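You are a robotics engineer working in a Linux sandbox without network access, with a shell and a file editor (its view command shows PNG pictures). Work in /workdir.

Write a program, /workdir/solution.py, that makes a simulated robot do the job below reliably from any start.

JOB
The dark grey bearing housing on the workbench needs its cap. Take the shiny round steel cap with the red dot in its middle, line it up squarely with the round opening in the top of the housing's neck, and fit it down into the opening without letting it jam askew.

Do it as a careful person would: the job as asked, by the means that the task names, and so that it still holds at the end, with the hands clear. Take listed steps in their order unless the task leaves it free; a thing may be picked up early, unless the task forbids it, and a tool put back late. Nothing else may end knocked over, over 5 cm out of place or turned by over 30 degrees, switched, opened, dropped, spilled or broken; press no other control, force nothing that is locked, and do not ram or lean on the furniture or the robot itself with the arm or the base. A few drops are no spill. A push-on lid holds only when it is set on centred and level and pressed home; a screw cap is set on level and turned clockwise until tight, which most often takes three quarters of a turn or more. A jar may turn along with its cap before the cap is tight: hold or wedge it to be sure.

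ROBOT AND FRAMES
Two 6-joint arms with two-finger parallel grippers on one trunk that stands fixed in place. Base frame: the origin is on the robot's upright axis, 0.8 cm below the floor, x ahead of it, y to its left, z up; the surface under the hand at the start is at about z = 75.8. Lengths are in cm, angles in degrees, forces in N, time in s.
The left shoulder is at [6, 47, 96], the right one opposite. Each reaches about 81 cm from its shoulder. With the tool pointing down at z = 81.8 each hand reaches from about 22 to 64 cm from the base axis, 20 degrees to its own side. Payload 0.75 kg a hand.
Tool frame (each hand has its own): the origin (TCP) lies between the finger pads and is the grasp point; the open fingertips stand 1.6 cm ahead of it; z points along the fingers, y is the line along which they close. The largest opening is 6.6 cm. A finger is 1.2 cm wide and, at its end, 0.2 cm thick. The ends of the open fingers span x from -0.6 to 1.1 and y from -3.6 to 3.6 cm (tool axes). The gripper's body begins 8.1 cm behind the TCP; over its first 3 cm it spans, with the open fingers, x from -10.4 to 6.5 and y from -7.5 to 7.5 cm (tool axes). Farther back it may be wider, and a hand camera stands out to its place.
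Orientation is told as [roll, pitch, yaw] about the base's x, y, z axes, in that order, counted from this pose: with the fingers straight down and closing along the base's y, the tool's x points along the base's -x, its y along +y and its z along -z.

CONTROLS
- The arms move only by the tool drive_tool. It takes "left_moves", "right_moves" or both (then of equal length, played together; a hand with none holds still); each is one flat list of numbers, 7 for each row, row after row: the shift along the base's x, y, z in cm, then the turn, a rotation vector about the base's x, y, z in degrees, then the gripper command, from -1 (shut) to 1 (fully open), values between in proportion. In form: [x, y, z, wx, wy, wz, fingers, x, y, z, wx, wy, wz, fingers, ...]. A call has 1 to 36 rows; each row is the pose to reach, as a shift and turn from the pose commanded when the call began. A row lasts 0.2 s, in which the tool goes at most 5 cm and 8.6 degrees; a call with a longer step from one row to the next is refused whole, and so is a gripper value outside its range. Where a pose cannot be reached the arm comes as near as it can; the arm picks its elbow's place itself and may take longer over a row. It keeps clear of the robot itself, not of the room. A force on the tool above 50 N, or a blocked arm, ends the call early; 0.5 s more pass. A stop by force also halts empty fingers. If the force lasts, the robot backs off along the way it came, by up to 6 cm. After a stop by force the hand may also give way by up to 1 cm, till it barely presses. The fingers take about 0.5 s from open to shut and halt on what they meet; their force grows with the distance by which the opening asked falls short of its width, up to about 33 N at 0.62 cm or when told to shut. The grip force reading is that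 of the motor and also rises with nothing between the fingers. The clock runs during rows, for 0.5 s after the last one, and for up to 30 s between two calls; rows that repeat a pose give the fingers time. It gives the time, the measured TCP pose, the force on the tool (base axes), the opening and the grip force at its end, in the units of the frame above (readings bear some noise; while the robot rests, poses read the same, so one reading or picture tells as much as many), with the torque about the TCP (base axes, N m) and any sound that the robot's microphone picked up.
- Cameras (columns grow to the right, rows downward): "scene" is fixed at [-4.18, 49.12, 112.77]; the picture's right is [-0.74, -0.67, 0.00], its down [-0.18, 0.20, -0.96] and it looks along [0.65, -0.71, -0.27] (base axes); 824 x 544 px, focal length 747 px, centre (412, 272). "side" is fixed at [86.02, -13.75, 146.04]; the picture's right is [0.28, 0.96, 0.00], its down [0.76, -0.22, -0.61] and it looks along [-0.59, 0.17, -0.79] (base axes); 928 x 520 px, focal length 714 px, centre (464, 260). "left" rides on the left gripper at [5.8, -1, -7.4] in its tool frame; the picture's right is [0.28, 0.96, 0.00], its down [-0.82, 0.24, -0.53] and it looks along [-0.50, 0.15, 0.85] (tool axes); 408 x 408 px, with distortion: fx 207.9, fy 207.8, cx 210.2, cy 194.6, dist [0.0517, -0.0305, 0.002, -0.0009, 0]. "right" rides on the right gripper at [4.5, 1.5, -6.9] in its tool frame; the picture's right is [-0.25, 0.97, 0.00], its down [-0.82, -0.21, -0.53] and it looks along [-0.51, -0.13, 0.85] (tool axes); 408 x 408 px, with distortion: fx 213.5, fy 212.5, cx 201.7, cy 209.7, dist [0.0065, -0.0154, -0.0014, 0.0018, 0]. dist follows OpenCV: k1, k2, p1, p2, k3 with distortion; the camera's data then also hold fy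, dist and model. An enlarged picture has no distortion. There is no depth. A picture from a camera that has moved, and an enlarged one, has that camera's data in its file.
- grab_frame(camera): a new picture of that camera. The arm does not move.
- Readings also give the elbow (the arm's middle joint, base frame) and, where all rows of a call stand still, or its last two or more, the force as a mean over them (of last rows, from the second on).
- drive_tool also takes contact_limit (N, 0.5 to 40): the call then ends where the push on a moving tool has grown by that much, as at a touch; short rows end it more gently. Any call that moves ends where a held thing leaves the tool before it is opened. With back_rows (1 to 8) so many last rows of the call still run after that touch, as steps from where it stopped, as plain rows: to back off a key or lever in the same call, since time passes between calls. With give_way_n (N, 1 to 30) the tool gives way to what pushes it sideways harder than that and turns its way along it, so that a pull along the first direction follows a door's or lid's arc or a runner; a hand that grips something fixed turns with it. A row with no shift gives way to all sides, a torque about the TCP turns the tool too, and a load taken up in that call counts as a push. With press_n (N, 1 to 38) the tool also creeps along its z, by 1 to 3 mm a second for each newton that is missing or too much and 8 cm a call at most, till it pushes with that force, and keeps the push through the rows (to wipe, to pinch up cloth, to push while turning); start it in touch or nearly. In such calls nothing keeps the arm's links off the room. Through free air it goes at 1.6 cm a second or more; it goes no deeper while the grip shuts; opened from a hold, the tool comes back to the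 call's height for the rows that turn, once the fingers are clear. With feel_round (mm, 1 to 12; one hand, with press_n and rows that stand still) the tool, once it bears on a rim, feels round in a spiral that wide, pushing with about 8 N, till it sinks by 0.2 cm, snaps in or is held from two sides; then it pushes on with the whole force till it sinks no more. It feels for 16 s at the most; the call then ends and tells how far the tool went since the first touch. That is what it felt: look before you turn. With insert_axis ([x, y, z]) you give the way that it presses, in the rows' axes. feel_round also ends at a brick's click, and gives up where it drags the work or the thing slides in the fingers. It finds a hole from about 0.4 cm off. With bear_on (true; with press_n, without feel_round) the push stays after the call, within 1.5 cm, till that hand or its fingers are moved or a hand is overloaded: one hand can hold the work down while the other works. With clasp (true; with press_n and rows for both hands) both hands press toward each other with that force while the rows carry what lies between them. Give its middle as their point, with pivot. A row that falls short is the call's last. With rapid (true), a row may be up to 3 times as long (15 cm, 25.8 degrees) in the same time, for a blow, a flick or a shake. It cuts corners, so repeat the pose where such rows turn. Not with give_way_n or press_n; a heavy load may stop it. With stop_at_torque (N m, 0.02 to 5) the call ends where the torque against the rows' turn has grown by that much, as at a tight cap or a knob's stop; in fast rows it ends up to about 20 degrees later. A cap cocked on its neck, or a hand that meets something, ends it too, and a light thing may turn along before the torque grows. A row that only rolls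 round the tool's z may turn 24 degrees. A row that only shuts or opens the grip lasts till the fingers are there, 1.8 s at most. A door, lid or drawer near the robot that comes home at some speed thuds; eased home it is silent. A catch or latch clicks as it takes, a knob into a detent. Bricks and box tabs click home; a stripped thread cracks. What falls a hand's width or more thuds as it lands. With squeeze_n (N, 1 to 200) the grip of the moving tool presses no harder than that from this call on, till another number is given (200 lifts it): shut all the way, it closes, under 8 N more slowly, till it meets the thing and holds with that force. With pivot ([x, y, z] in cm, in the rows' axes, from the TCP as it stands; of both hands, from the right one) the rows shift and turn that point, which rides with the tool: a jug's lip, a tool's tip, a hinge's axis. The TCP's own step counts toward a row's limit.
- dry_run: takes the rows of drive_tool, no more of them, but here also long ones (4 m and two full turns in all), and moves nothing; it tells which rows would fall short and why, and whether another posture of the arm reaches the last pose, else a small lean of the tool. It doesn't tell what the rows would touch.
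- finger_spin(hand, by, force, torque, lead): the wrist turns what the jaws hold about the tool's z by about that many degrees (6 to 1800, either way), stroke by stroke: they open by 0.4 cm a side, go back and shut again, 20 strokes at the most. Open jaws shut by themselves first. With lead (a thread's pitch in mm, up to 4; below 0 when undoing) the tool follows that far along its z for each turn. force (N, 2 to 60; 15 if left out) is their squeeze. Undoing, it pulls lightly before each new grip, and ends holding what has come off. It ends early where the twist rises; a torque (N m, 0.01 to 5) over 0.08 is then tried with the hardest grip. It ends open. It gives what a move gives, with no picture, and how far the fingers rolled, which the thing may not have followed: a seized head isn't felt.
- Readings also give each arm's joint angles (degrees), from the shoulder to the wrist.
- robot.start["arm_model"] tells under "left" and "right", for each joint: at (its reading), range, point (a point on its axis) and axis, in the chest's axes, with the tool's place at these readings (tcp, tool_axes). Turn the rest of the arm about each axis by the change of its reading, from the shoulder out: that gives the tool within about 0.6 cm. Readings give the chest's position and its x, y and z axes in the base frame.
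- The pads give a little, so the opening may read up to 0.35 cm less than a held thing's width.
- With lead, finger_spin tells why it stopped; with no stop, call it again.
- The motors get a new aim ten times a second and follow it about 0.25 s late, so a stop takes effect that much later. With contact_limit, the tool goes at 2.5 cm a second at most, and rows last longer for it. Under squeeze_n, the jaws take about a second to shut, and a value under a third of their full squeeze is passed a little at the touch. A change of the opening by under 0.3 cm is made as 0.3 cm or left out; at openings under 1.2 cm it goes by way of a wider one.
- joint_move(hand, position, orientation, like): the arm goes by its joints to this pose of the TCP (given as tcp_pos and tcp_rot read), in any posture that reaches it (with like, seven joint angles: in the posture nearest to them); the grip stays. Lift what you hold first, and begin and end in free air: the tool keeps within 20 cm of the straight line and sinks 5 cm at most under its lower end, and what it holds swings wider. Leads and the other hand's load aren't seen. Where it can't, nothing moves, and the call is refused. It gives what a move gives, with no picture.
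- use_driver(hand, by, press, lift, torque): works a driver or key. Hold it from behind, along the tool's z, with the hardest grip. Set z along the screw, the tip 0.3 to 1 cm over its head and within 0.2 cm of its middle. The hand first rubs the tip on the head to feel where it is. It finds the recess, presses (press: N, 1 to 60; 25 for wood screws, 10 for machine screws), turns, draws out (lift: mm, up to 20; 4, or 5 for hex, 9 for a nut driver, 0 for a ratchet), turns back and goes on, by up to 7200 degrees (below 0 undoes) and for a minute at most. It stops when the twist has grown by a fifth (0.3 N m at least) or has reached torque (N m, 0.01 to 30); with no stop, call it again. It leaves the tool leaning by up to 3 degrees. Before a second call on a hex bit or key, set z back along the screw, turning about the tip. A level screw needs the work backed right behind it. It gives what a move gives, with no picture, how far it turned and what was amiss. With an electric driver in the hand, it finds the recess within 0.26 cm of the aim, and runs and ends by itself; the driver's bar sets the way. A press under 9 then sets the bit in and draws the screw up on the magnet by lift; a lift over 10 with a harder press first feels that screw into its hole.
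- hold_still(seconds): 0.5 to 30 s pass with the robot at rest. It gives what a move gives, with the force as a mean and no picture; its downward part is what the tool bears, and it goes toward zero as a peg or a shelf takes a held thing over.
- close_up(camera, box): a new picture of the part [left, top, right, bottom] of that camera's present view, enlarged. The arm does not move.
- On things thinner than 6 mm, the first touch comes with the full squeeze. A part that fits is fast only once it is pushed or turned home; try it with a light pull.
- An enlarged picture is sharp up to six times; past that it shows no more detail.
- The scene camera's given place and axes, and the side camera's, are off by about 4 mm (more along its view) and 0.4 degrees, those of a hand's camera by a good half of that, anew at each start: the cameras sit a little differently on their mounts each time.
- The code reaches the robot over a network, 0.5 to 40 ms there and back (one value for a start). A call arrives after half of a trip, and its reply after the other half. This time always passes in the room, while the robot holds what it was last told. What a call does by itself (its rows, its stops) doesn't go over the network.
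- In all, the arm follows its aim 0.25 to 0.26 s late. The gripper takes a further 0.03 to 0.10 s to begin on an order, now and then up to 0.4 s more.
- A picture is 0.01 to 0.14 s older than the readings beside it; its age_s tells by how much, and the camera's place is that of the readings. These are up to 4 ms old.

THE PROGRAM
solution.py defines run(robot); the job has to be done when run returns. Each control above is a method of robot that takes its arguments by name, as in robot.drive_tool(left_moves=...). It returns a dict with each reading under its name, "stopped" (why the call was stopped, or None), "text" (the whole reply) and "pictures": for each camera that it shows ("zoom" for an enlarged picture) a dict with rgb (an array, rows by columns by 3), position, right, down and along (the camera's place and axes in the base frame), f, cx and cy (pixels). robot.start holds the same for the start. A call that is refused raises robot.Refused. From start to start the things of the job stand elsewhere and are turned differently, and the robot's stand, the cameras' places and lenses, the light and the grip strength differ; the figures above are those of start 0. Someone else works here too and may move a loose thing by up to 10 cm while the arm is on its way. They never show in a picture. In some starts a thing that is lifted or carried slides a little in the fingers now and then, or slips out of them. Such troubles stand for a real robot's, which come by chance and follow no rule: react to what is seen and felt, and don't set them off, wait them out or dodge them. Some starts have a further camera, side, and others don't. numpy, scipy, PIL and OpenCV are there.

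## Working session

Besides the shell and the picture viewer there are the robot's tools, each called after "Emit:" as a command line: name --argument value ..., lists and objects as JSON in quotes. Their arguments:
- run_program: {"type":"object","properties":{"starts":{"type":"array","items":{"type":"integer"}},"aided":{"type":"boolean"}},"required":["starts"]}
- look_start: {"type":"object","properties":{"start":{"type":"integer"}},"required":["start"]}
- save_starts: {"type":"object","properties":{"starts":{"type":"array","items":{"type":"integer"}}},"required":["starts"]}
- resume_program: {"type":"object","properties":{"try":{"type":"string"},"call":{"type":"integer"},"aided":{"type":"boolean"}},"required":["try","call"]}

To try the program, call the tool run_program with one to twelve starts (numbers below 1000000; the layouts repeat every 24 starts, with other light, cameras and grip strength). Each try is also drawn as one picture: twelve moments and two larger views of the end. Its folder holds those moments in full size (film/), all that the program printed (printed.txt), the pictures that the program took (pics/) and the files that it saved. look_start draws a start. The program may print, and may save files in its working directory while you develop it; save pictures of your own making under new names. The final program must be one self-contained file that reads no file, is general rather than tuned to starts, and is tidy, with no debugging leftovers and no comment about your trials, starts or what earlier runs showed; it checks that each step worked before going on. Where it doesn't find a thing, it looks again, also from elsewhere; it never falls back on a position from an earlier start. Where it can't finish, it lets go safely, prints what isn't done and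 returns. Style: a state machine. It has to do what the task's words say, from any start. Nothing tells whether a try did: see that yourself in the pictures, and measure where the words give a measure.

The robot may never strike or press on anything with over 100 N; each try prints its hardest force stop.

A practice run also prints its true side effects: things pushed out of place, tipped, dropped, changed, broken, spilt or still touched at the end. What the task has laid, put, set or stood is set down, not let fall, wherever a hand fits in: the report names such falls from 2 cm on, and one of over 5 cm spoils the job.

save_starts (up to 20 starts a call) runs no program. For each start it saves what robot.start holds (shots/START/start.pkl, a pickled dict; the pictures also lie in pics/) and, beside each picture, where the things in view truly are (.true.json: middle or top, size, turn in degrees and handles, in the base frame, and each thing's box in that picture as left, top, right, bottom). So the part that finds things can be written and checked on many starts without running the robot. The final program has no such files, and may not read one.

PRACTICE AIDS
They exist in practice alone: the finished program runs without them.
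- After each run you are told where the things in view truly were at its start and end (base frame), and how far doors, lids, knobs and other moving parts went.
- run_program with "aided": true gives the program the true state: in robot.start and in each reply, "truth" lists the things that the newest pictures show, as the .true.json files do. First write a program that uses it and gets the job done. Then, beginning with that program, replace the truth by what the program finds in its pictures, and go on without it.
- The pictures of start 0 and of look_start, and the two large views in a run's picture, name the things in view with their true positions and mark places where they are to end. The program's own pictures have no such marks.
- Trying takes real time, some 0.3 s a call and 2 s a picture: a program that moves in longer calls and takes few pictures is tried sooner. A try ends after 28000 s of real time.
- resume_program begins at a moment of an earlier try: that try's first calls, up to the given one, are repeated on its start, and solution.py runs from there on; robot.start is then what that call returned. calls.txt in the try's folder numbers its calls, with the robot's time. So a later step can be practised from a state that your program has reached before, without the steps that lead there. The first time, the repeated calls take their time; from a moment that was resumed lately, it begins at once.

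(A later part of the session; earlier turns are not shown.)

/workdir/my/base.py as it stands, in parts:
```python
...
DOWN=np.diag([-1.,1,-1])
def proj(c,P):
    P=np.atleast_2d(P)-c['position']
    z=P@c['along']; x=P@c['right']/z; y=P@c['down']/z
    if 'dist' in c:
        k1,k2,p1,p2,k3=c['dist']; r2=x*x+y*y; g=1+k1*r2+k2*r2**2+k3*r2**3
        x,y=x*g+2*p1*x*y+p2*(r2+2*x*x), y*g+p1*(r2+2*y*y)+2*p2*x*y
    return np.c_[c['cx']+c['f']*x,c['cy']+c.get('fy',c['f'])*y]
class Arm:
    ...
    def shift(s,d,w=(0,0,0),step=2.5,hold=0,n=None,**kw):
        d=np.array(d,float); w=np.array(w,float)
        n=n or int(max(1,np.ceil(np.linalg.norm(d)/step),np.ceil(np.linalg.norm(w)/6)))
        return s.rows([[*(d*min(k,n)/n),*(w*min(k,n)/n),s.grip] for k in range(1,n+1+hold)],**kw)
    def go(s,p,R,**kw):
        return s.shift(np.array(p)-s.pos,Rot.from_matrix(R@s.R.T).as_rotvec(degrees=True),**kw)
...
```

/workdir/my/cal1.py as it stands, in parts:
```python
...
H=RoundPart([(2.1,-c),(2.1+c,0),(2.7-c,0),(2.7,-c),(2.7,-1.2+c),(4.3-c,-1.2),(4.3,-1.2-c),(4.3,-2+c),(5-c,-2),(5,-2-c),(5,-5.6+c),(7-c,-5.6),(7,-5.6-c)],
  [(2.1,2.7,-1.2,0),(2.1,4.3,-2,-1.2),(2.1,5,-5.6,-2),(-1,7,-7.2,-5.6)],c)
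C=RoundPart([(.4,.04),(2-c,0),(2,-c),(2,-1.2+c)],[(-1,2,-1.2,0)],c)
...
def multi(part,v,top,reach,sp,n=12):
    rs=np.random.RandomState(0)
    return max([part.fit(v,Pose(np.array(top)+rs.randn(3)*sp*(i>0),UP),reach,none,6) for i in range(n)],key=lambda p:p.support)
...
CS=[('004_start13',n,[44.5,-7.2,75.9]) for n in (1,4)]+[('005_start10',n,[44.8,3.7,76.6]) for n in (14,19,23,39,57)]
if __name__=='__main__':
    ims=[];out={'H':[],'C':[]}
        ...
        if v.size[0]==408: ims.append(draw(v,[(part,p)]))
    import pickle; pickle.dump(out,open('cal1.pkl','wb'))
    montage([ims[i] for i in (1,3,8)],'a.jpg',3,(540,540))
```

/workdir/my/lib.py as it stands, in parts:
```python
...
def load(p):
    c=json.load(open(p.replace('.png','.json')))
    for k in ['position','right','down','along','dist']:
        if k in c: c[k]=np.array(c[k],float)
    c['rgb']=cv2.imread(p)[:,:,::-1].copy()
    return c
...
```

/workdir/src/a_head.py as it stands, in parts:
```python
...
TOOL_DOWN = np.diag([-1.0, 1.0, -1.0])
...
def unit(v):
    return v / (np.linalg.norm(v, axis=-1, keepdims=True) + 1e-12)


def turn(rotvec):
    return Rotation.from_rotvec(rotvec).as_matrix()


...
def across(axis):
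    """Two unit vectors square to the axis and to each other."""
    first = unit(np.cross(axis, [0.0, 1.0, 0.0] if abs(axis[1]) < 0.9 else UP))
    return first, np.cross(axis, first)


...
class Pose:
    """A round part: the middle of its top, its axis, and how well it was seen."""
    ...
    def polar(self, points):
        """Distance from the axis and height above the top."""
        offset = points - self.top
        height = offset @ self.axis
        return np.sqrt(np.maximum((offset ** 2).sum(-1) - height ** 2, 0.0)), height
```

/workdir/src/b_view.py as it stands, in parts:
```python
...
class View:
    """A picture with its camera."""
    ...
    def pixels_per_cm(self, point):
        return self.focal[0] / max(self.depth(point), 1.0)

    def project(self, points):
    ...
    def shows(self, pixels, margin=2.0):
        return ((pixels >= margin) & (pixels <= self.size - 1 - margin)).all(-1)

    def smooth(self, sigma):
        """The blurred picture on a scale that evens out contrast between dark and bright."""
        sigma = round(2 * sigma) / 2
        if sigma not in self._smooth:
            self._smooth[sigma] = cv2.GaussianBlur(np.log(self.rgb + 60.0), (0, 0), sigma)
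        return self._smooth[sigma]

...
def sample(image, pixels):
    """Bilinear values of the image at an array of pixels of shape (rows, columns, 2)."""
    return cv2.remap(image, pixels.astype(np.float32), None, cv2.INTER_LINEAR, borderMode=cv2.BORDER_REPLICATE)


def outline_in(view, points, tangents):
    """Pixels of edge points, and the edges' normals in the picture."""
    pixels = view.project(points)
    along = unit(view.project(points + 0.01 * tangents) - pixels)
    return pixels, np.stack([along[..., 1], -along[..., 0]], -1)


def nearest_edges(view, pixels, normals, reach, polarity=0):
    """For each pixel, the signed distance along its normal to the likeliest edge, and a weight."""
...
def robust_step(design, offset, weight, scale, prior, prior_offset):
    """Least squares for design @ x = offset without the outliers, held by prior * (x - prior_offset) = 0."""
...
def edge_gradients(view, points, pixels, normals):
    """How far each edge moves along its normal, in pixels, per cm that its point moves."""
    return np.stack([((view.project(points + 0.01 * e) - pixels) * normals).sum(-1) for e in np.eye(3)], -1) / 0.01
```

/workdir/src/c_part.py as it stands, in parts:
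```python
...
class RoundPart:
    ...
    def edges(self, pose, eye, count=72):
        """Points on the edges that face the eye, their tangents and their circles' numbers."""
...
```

View /workdir/my/a.jpg

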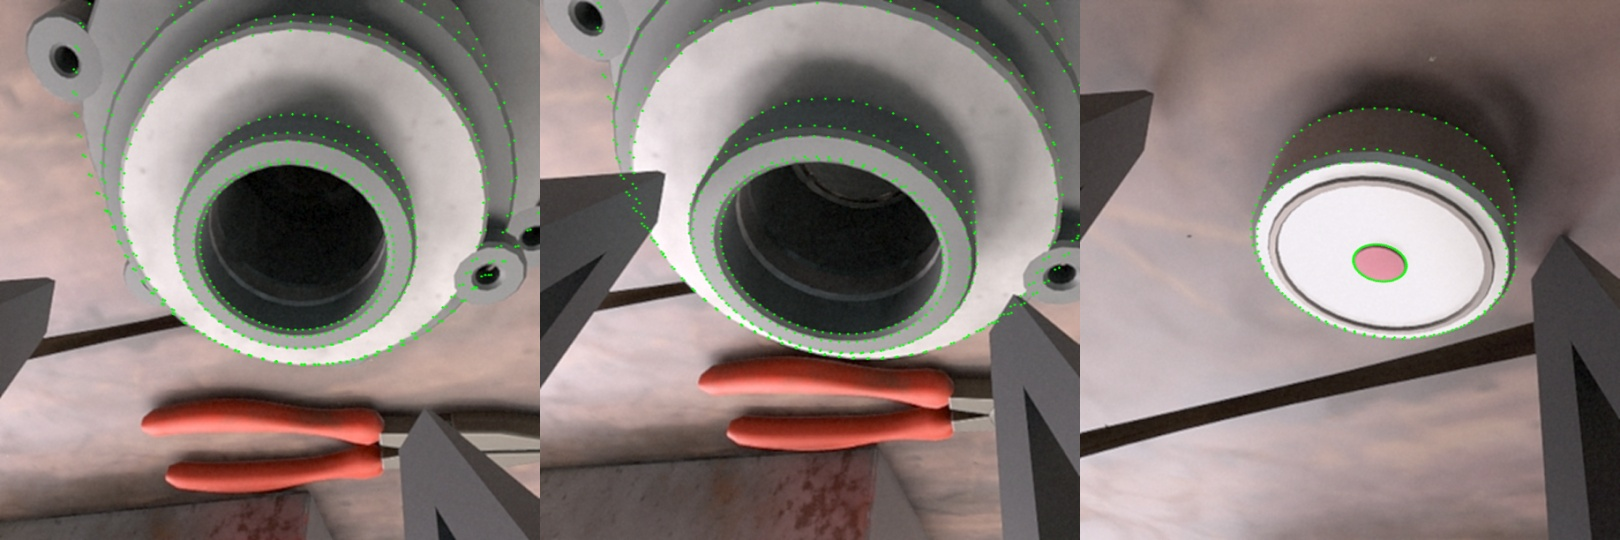

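```bash
cd /workdir/my; cat > cal2.py <<'EOF'
from cal1 import *
import pickle
out=pickle.load(open('cal1.pkl','rb'))
def bundle(part,views,fixed,reaches):
    n=len(part.circles)
    for rc in reaches:
        rows=[];rhs=[];W=[]
        for i,(v,pose) in enumerate(views):
            P,T,k=part.edges(pose,v.eye,181); px,nm=outline_in(v,P,T); ok=v.shows(px); P,px,nm,k=P[ok],px[ok],nm[ok],k[ok]
            s=v.pixels_per_cm(pose.top); reach=max(2,rc*s); off,w=nearest_edges(v,px,nm,reach); G=edge_gradients(v,P,px,nm)
            hin=np.array(across(pose.axis)); A=np.zeros((len(P),2*n+5*len(views)))
            A[:,2*n+5*i:2*n+5*i+5]=np.hstack([G,np.cross(P-pose.top,G)@hin.T])
            d=P-pose.top; sp=unit(d-np.outer(d@pose.axis,pose.axis))
            A[np.arange(len(P)),2*k]=(G*sp).sum(1); A[np.arange(len(P)),2*k+1]=G@pose.axis
            rows.append(A/reach*2.5);rhs.append(off/reach*2.5);W.append(w)
        prior=np.r_[np.ones(2*n)*30,np.ones(5*len(views))]; prior[fixed]=1e5
        x=robust_step(np.vstack(rows),np.concatenate(rhs),np.concatenate(W),1,prior,0*prior)
        part.circles+=x[:2*n].reshape(-1,2)
        for i,(v,pose) in enumerate(views):
            st=x[2*n+5*i:2*n+5*i+5]; pose.axis=turn(st[3:]@np.array(across(pose.axis)))@pose.axis; pose.top=pose.top+st[:3]
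    print(part.circles.T)
def tomo(part,views,r0,r1,h0,h1,res):
    Rr,Hh=np.meshgrid(np.arange(r0,r1,res),np.arange(h1,h0,-res)); acc=0
    for v,pose in views:
        s=v.smooth(1.); g=np.sqrt((cv2.Sobel(s,-1,1,0)**2+cv2.Sobel(s,-1,0,1)**2).sum(-1))/8; g=g/(g+.05)
        a,b=across(pose.axis)
        for t in np.linspace(0,2*np.pi,97):
            P=pose.top+Rr[...,None]*(np.cos(t)*a+np.sin(t)*b)+Hh[...,None]*pose.axis
            acc=acc+sample(g,v.project(P))
    acc=acc-cv2.GaussianBlur(acc,(0,0),12); m=cv2.cvtColor(cv2.normalize(acc,None,0,255,cv2.NORM_MINMAX).astype(np.uint8),8)
    for r,h in part.circles: cv2.circle(m,(int((r-r0)/res),int((h1-h)/res)),1,(0,0,255),-1)
    return m
if __name__=='__main__':
    VH=[(View(load(f)),Pose(t,a)) for i,(f,t,a) in enumerate(out['H']) if i!=8]
    VC=[(View(load(f)),Pose(t,a)) for i,(f,t,a) in enumerate(out['C']) if i not in(2,4)]
    H.circles=np.vstack([H.circles,[(2.1,-1.2+c),(2.1,-1.2-c),(2.1,-2+c),(2.1,-2-c)]]); H.circles[11:13,0]+=.1
    bundle(H,VH,[3,12],[.12]*4+[.08]*4+[.05]*5)
    bundle(C,VC,[3,4],[.08]*4+[.05]*5)
    for v,p in VH+VC: print(p.top,p.axis)
    cv2.imwrite('a.jpg',np.hstack([tomo(H,VH,1.5,7.5,-6.5,.5,.0125),tomo(C,VC,0,2.2,-1.38,.3,.003)[:560]]))
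EOF
python3 cal2.py
```

```text
[[ 2.085  2.191  2.601  2.699  2.701  4.203  4.3    4.3    4.9    4.999  5.011  6.819  7.127  2.103  2.078  2.109  2.095]
 [-0.098  0.    -0.001 -0.105 -1.107 -1.199 -1.308 -1.91  -2.002 -2.109 -5.496 -5.708 -5.697 -1.113 -1.297 -1.937 -2.114]]
[[ 0.405  1.902  2.     1.999]
 [ 0.041  0.    -0.104 -1.114]]
[44.415 10.678 82.153] [ 0.003 -0.005  1.   ]
[44.435 10.669 82.16 ] [ 0.003 -0.005  1.   ]
[44.79  10.788 81.721] [0.    0.002 1.   ]
[44.777 10.818 81.689] [0.    0.001 1.   ]
[40.958 22.756 82.38 ] [ 0.023 -0.035  0.999]
[41.08  22.572 82.392] [ 0.024 -0.037  0.999]
[41.042 22.588 82.372] [ 0.025 -0.036  0.999]
[41.158 22.442 82.448] [ 0.024 -0.035  0.999]
[41.16  22.162 82.301] [-0.001  0.001  1.   ]
[43.983 -7.294 75.999] [ 0.003 -0.005  1.   ]
[44.421 -7.058 75.538] [-0.     0.002  1.   ]
[44.479  3.774 76.363] [ 0.013 -0.044  0.999]
[44.572  3.464 76.38 ] [ 0.012 -0.039  0.999]
[44.564  3.482 76.375] [ 0.012 -0.038  0.999]
```

View /workdir/my/a.jpg

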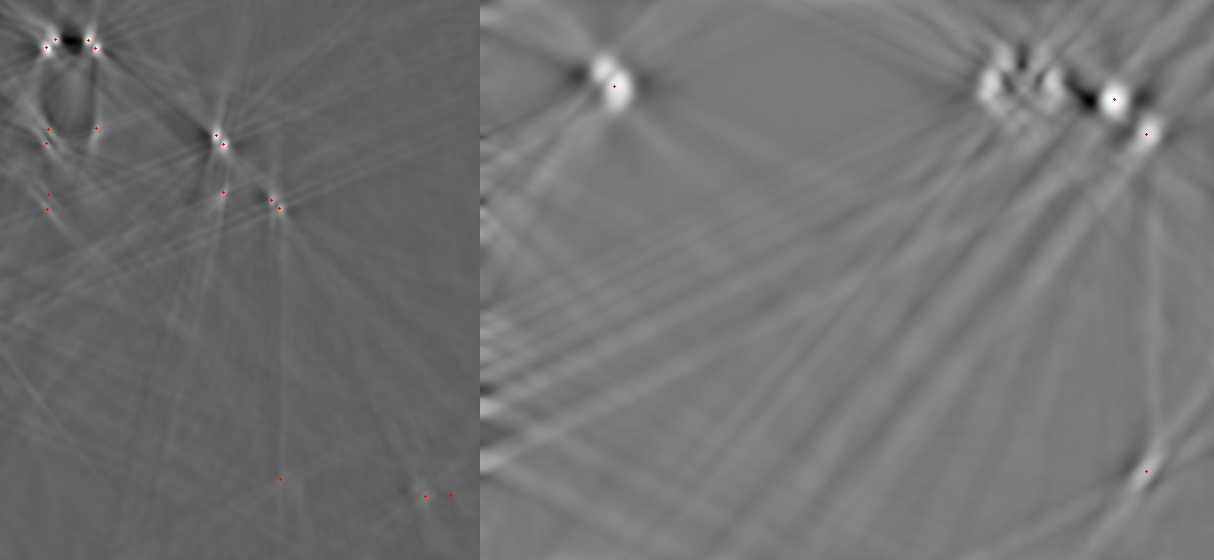

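```bash
cd /workdir/my; cat > fin1.py <<'EOF'
from cal1 import *
import pickle
ims=[]
for s,h in [(0,'right'),(10,'left')]:
    d=pickle.load(open(f'../shots/{s}/start.pkl','rb')); v=View(d['pictures'][h])
    R=Rotation.from_euler('xyz',d[h+'_tcp_rot'],degrees=True).as_matrix()@TOOL_DOWN; t=np.array(d[h+'_tcp_pos'])
    for sg in (-1,1):
        X,Z=np.meshgrid(np.arange(-3,4,.02),np.arange(-6,3,.02))
        P=np.stack([X,0*X+sg*3.3,Z],-1)@R.T+t
        m=(255*(sample(v.rgb,v.project(P))[...,::-1]/255)**.6).astype(np.uint8)
        m[::50,::4]=(0,255,255); m[::4,::50]=(0,255,255); m[300]=255; m[:,150]=255
        ims.append(m)
cv2.imwrite('a.jpg',np.hstack(ims))
EOF
python3 fin1.py
```

```text
(no output)
```

View /workdir/my/a.jpg

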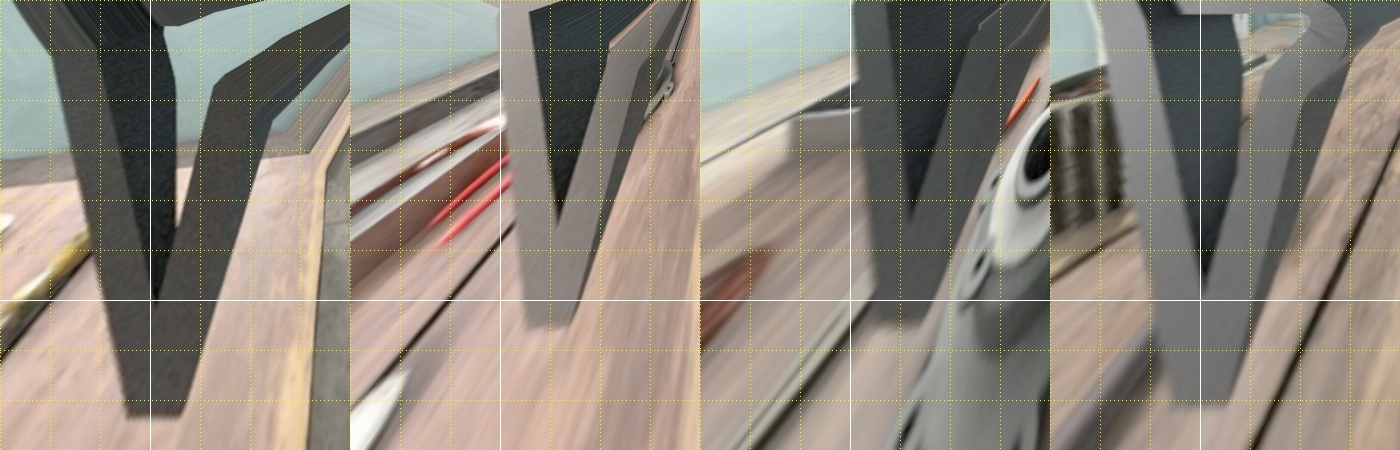

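```bash
cd /workdir; cat my/base.py > solution.py; cat >> solution.py <<'EOF'
def run(robot):
    out=[]
    for h,p in [('left',[40,28,88]),('right',[40,-22,88])]:
        A=Arm(robot,h); A.go(p,Rot.from_euler('y',15,degrees=True).as_matrix()@DOWN)
        for g in [1,.6,.15,-.4,-1]:
            A.grip=g; A.shift([0,0,0],hold=5)
            c=robot.grab_frame(camera=h)['pictures'][h]
            uv=proj(c,A.pos+A.R@[0,0,0])[0]
            z=robot.close_up(camera=h,box=[int(uv[0]-105),int(uv[1]-105),int(uv[0]+105),int(uv[1]+105)])['pictures']['zoom']
            for q in (c,z): out.append((h,A.pos,A.R,A.o[h+'_grip_width'],q))
            print(g,A.o[h+'_grip_width'],A.o[h+'_gripper_force'])
    pickle.dump(out,open('fing.pkl','wb'))
EOF
```

```text
(no output)
```

Emit:
run_program --starts '[13]' --aided true

```text
start 13: the program ran to its end; ended at 23 s after 32 calls; force stops 0; side effects: none; picture: runs/011_start13/film.png
truly, at the start (base frame, cm): steel cap middle [44.5, -7.2, 75.3], turned 90.0 degrees; bearing housing bore top [44.7, 10.8, 76.2], turned 86.0 degrees; bearing housing middle [44.7, 10.8, 78.3], turned 86.0 degrees; combination pliers middle [56.5, 7.1, 75.4], turned 73.0 degrees; combination pliers handle middle [58.3, 6.7, 75.4], turned to 0.0 degrees (shut 0.0, open 32.0); bent washer middle [58.3, 26.1, 74.9], turned 125.0 degrees; bent washer's raised half middle [59.1, 25.0, 74.9], turned to 0.0 degrees (shut 0.0, open 30.0); tied copper hank middle [66.7, -4.7, 76.1], turned 94.0 degrees
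truly, at the end (base frame, cm): steel cap middle [44.5, -7.2, 75.3], turned 90.0 degrees; bearing housing bore top [44.7, 10.8, 76.2], turned 86.0 degrees; bearing housing middle [44.7, 10.8, 78.3], turned 86.0 degrees; bent washer middle [58.3, 26.1, 74.9], turned 125.0 degrees; bent washer's raised half middle [59.1, 25.0, 74.9], turned to 0.0 degrees (shut 0.0, open 30.0); combination pliers middle [56.5, 7.1, 75.4], turned 73.0 degrees; steel hammer middle [57.4, 39.3, 76.2], turned 63.0 degrees; combination pliers handle middle [58.3, 6.7, 75.4], turned to 0.0 degrees (shut 0.0, open 32.0); long screwdriver middle [49.1, -41.0, 75.7], turned 117.0 degrees; tied copper hank middle [66.7, -4.7, 76.1], turned 94.0 degrees; copper scrap tray middle [70.6, -12.0, 77.3], turned 84.0 degrees; tied copper hank middle [73.5, -20.2, 76.1], turned 159.0 degrees; tied copper hank middle [73.5, 13.7, 75.9], turned 111.0 degrees
truly, parts that move: combination pliers handle turns from 0 (shut) to 32 (open) degrees: 0 at the start, 0 to 0 on the way, 0 at the end; bent washer's raised half turns from 0 (shut) to 30 (open) degrees: 0 at the start, 0 to 0 on the way, 0 at the end; scrap scale tare button slides from 0 (shut) to 2 (open) mm: -0 at the start, -0 to -0 on the way, -0 at the end
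1 6.6 0.0
0.6 5.3 0.1
0.15 3.81 0.1
-0.4 2.01 0.0
-1 0.0 26.1
1 6.6 0.0
0.6 5.3 0.1
0.15 3.81 0.1
-0.4 2.01 0.1
-1 0.0 26.1
```

```bash
cd /workdir/my; cat > fin2.py <<'EOF'
from cal1 import *
import pickle
D=pickle.load(open('../runs/011_start13/fing.pkl','rb'))
ims=[]
for i in [1,7,11,17]:
    m=(255*(D[i][4]['rgb'][...,::-1]/255)**.55).astype(np.uint8); m=np.ascontiguousarray(m); m[::50,::4]=(0,255,255); m[::4,::50]=(0,255,255); ims.append(m)
cv2.imwrite('a.jpg',np.hstack(ims))
EOF
python3 fin2.py
```

```text
(no output)
```

View /workdir/my/a.jpg

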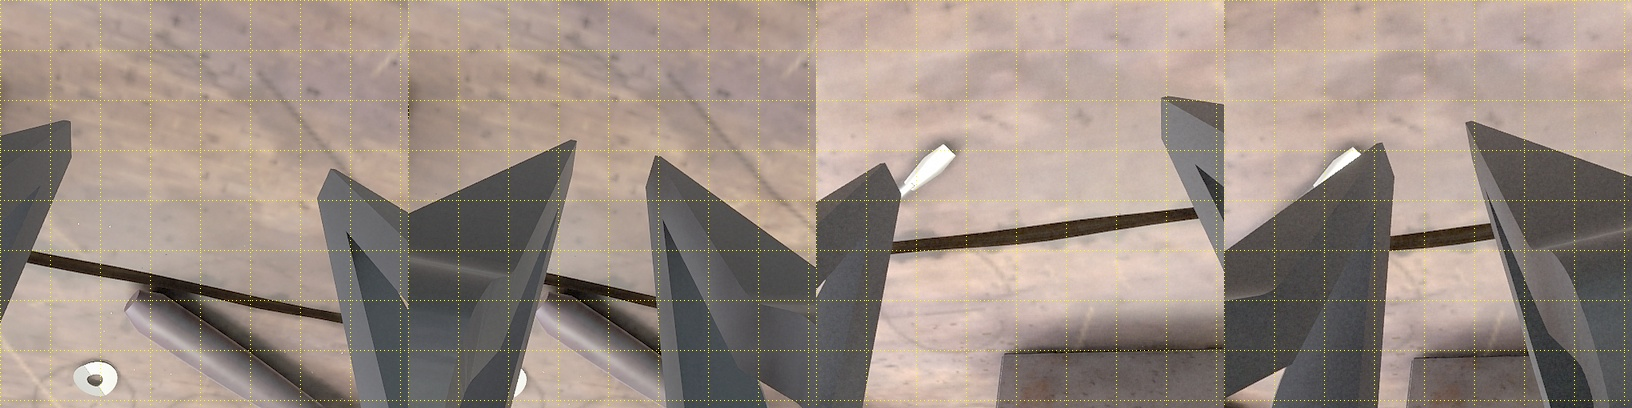

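```bash
cd /workdir/my; cat > fin3.py <<'EOF'
from cal1 import *
import pickle
from scipy.optimize import least_squares
D=pickle.load(open('../runs/011_start13/fing.pkl','rb'))
def toolview(pic,t,R):
    v=View(pic); v.eye=R.T@(v.eye-t); v.axes=v.axes@R; return v
V=[(0 if h=='left' else 1,toolview(p,t,R),w) for h,t,R,w,p in D]
obs=[(1,-1,1,70,121),(1,-1,0,71,156),(1,1,1,331,169),(1,1,0,318,199),(1,1,2,347,233),(7,-1,1,168,141),(7,1,1,247,156),(7,1,0,238,187),(7,1,2,255,221),
(11,-1,1,69,163),(11,-1,0,84,195),(11,1,1,345,97),(11,1,0,345,137),(11,1,2,380,164),(17,-1,1,159,143),(17,-1,0,170,177),(17,1,1,241,122),(17,1,2,263,193)]
def res(x):
    P=x[:9].reshape(3,3); O=x[9:].reshape(2,3); r=[]
    for i,s,k,u,v in obs:
        h,vw,w=V[i]; r+=list(vw.project((P[k]+[0,w/2,0])*[1,s,1]+O[h])-[u,v])
    return np.r_[r,100*(P[0,0]+P[1,0]),100*(P[0,2]+P[1,2]-3.2)]
r=least_squares(res,np.r_[-.6,0,1.6,.6,0,1.6,0,0,-.6,np.zeros(6)]); print(r.x,r.fun.std())
O=np.c_[r.x[9:].reshape(2,3),np.zeros((2,3))]; P=r.x[:9].reshape(3,3)
X=np.array([P[0],[-1.35,0,-2.5],P[1],P[1]+[0,.12,0],[1.2,1.2,-1.5],P[2],[-.45,0,-2.5],[.45,0,-2.5]])
E=[(1,0),(0,2),(3,4),(5,6),(7,5)]
t=np.linspace(.06,.94,25)[:,None]
for rc in [14,14,10,10,8,6,6,4,4,3,3,2,2,2]:
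    rows=[];rhs=[];W=[];EE=[]
    for h,v,w in V:
        if w<1: continue
        for s in (-1,1):
            for e,(a,b) in enumerate(E):
                if e!=2 and w/2-s*(v.eye[1]-O[h,1])<.8: continue
                m=np.array([1,s,1]); Rr=turn(O[h,3:]); pts=((X[a]*(1-t)+X[b]*t+[0,w/2,0])*m)@Rr.T+O[h,:3]
                px,nm=outline_in(v,pts,(X[b]-X[a])*m*s); off,wt=nearest_edges(v,px,nm,rc); wt=wt*v.shows(px); G=edge_gradients(v,pts,px,nm)
                A=np.zeros((len(t),X.size+12)); A[:,3*a:3*a+3]=G*m*(1-t); A[:,3*b:3*b+3]=G*m*t; A[:,X.size+6*h:X.size+6*h+6]=np.c_[G,np.cross(pts,G)]
                rows.append(A);rhs.append(off);W.append(wt);EE+=[e]*len(t)
    prior=np.r_[np.ones(X.size)*2,[2,2,2,100,100,100]*2]; prior[[0,2,5,11,14,20,23]]=1e5
    x=robust_step(np.vstack(rows),np.concatenate(rhs),np.concatenate(W),rc/2.5,prior,0*prior)
    X+=x[:X.size].reshape(-1,3); O+=x[X.size:].reshape(2,6)
rhs=np.concatenate(rhs);W=np.concatenate(W);EE=np.array(EE)
print(X,O,[(round(np.median(abs(rhs[(EE==e)&(W>0)])),2),round((W[EE==e]>0).mean(),2)) for e in range(5)],sep='\n')
EOF
python3 fin3.py
```

```text
[-0.438 -0.058  1.513  0.438 -0.007  1.687 -0.264  0.214 -0.045  0.143  0.021 -0.119  0.666  0.101 -0.364] 1.1361318519340502
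[[-0.438 -0.019  1.513]
 [-1.867  0.392 -2.5  ]
 [ 0.459 -0.005  1.563]
 [ 0.522  0.071  1.687]
 [ 1.163  1.53  -1.5  ]
 [-0.086  0.178 -0.117]
 [-0.919  0.42  -2.5  ]
 [ 0.773 -0.082 -2.5  ]]
[[ 0.02   0.035  0.061  0.005  0.006  0.008]
 [ 0.565  0.127 -0.224  0.002  0.003 -0.002]]
[(np.float64(0.23), np.float64(0.92)), (np.float64(0.17), np.float64(0.98)), (np.float64(0.16), np.float64(0.92)), (np.float64(0.33), np.float64(0.9)), (np.float64(0.6), np.float64(0.79))]
```

```bash
cd /workdir/src; cat > d_fingers.py <<'EOF'
# ---------------------------------------------------------------- fingers

TIP = np.array([0.3, 0.0, 1.6])     # between the fingertips, in the tool frame
TIP_HALF_WIDTH = 0.45
WIDEST = 6.6

# One finger, from the middle of its tip's inner edge; y points outward.
FINGER_EDGES = np.array([[[-1.877, 0.392, -4.04], [-0.448, -0.019, -0.027]],
                         [[-0.448, -0.019, -0.027], [0.449, -0.005, 0.023]],
                         [[0.512, 0.071, 0.147], [1.153, 1.530, -3.04]],
                         [[-0.096, 0.178, -1.657], [-0.929, 0.420, -4.04]]])
FINGER_HULL = np.array([[-0.5, -0.06, 0.05], [0.5, -0.06, 0.08], [0.56, 0.15, 0.2],
                        [-2.5, 0.5, -5.6], [1.6, 0.5, -5.6], [1.7, 2.7, -5.4], [-2.5, 2.7, -5.6]])


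class Fingers:
    """Where the fingers truly are, as seen from the hand's camera, in the tool frame as read."""

    def __init__(self):
        self.tip = TIP.copy()
        self.support = 0.0

    @staticmethod
    def _both(shape, width):
        return [(shape + [0.0, width / 2, 0.0]) * [1, side, 1] for side in (-1, 1)]

    def calibrate(self, view, position, rotation, width):
        """Fit the fingers' outlines in a picture of the hand's camera; keep the best fit so far."""
        ends = np.concatenate(self._both(FINGER_EDGES, width))
        share = np.linspace(0.08, 0.92, 18)[None, :, None]
        shape = (ends[:, :1] * (1 - share) + ends[:, 1:] * share).reshape(-1, 3) @ rotation.T + position
        tangents = np.repeat(unit(ends[:, 1] - ends[:, 0]), share.size, 0) @ rotation.T
        scale = view.pixels_per_cm(position + rotation @ TIP)
        for start in np.vstack([np.zeros(3), 0.45 * np.eye(3), -0.45 * np.eye(3)]):
            tip = TIP + start
            for reach in np.maximum(2.0, scale * np.array([0.5, 0.5, 0.3, 0.3, 0.2, 0.12, 0.08, 0.05])):
                points = shape + rotation @ tip
                pixels, normals = outline_in(view, points, tangents)
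                offset, weight = nearest_edges(view, pixels, normals, reach)
                weight = weight * view.shows(pixels)
                design = edge_gradients(view, points, pixels, normals) @ rotation
                tip = tip + robust_step(design, offset, weight, reach / 2.5, np.full(3, 3.0), TIP - tip)
            found = np.minimum(2 * weight, 1) * np.exp(-0.5 * (offset / 0.6) ** 2)
            support = min(half.mean() for half in np.split(found, 2))
            if support > self.support and np.linalg.norm(tip - TIP) < 1.3:
                self.tip, self.support = tip, support

    def cover(self, view, position, rotation, width):
        """A function that tells which points lie behind the fingers in the picture."""
        mask = np.zeros(view.rgb.shape[:2], np.uint8)
        for hull in self._both(FINGER_HULL, width):
            corners = view.project((hull + self.tip) @ rotation.T + position)
            cv2.fillConvexPoly(mask, cv2.convexHull(np.round(corners).astype(np.int32)), 1)

        def hidden(points):
            u, v = np.moveaxis(np.clip(np.round(view.project(points)), 0, view.size - 1).astype(int), -1, 0)
            return mask[v, u] > 0
        return hidden


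EOF
cd ../my; cat > fin4.py <<'EOF'
from cal1 import *
exec(open('../src/d_fingers.py').read())
import pickle
T=[]
for s in range(32):
  d=pickle.load(open(f'../shots/{s}/start.pkl','rb'))
  for h in ['left','right']:
    v=View(d['pictures'][h]); R=Rotation.from_euler('xyz',d[h+'_tcp_rot'],degrees=True).as_matrix()@TOOL_DOWN; t=np.array(d[h+'_tcp_pos'])
    F=Fingers(); F.calibrate(v,t,R,6.6); T.append([*F.tip,F.support])
    if s in(10,13): print(s,h,T[-1:]+np.zeros(1))
    if s==10 and h=='left': F10=F; M=R.T@v.axes.T; e=R.T@(v.eye-t)
T=np.array(T); print(T.mean(0),T.std(0),np.sort(T[:,3])[:12],abs(T-T.mean(0)).max(0))
for h,t,R,w,p in pickle.load(open('../runs/011_start13/fing.pkl','rb')):
    if w>3: F=Fingers(); F.calibrate(View(p),t,R,w); print(h,w,F.tip,round(F.support,2))
C.circles[:,0]=np.array([.4,1.9,2,2])*.994; C.circles[:,1]=[.05,0,-.1,-1.1]; C.chamfer=.1
for n,w in [(39,6.6),(60,3.8)]:
    v=View(load(f'../runs/005_start10/pics/0{n}_zoom.png')); R=v.axes.T@M.T; t=v.eye-R@e
    p=multi(C,v,[44.5,3.4,76.4] if n==39 else [44.2,3,76.4],[.3,.3,.2,.12,.08,.05],.2,30)
    print(R.T@(p.top-t)-F10.tip,p.support,[round(p.polar(t+R@(F10.tip+[x,y*w/2,0]))[1],2) for x in(-.45,.45) for y in (-1,1)])
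EOF
python3 fin4.py
```

```text
10 left [[ 0.272 -0.277  1.548  0.85 ]]
10 right [[0.521 0.127 1.369 0.686]]
13 left [[0.032 0.032 1.599 0.844]]
13 right [[0.552 0.13  1.288 0.655]]
[0.295 0.037 1.604 0.777] [0.191 0.137 0.231 0.071] [0.611 0.65  0.655 0.664 0.677 0.682 0.683 0.684 0.686 0.686 0.711 0.715] [0.475 0.314 0.514 0.166]
left 6.6 [0.021 0.011 1.615] 0.88
left 6.6 [0.017 0.01  1.623] 0.72
left 5.3 [0.032 0.03  1.591] 0.89
left 5.3 [0.028 0.03  1.609] 0.82
left 3.81 [0.016 0.03  1.608] 0.92
left 3.81 [0.006 0.032 1.64 ] 0.87
right 6.6 [0.591 0.086 1.29 ] 0.73
right 6.6 [0.576 0.082 1.289] 0.4
right 5.3 [0.59  0.132 1.305] 0.76
right 5.3 [0.577 0.133 1.31 ] 0.68
right 3.81 [0.553 0.134 1.314] 0.82
right 3.81 [0.543 0.131 1.336] 0.65
[-0.369  0.611 -0.924] 0.9196671507695646 [np.float64(-0.81), np.float64(-0.95), np.float64(-0.99), np.float64(-1.13)]
[-0.899 -0.014 -0.846] 0.9217820829706329 [np.float64(-0.88), np.float64(-0.94), np.float64(-1.04), np.float64(-1.1)]
```

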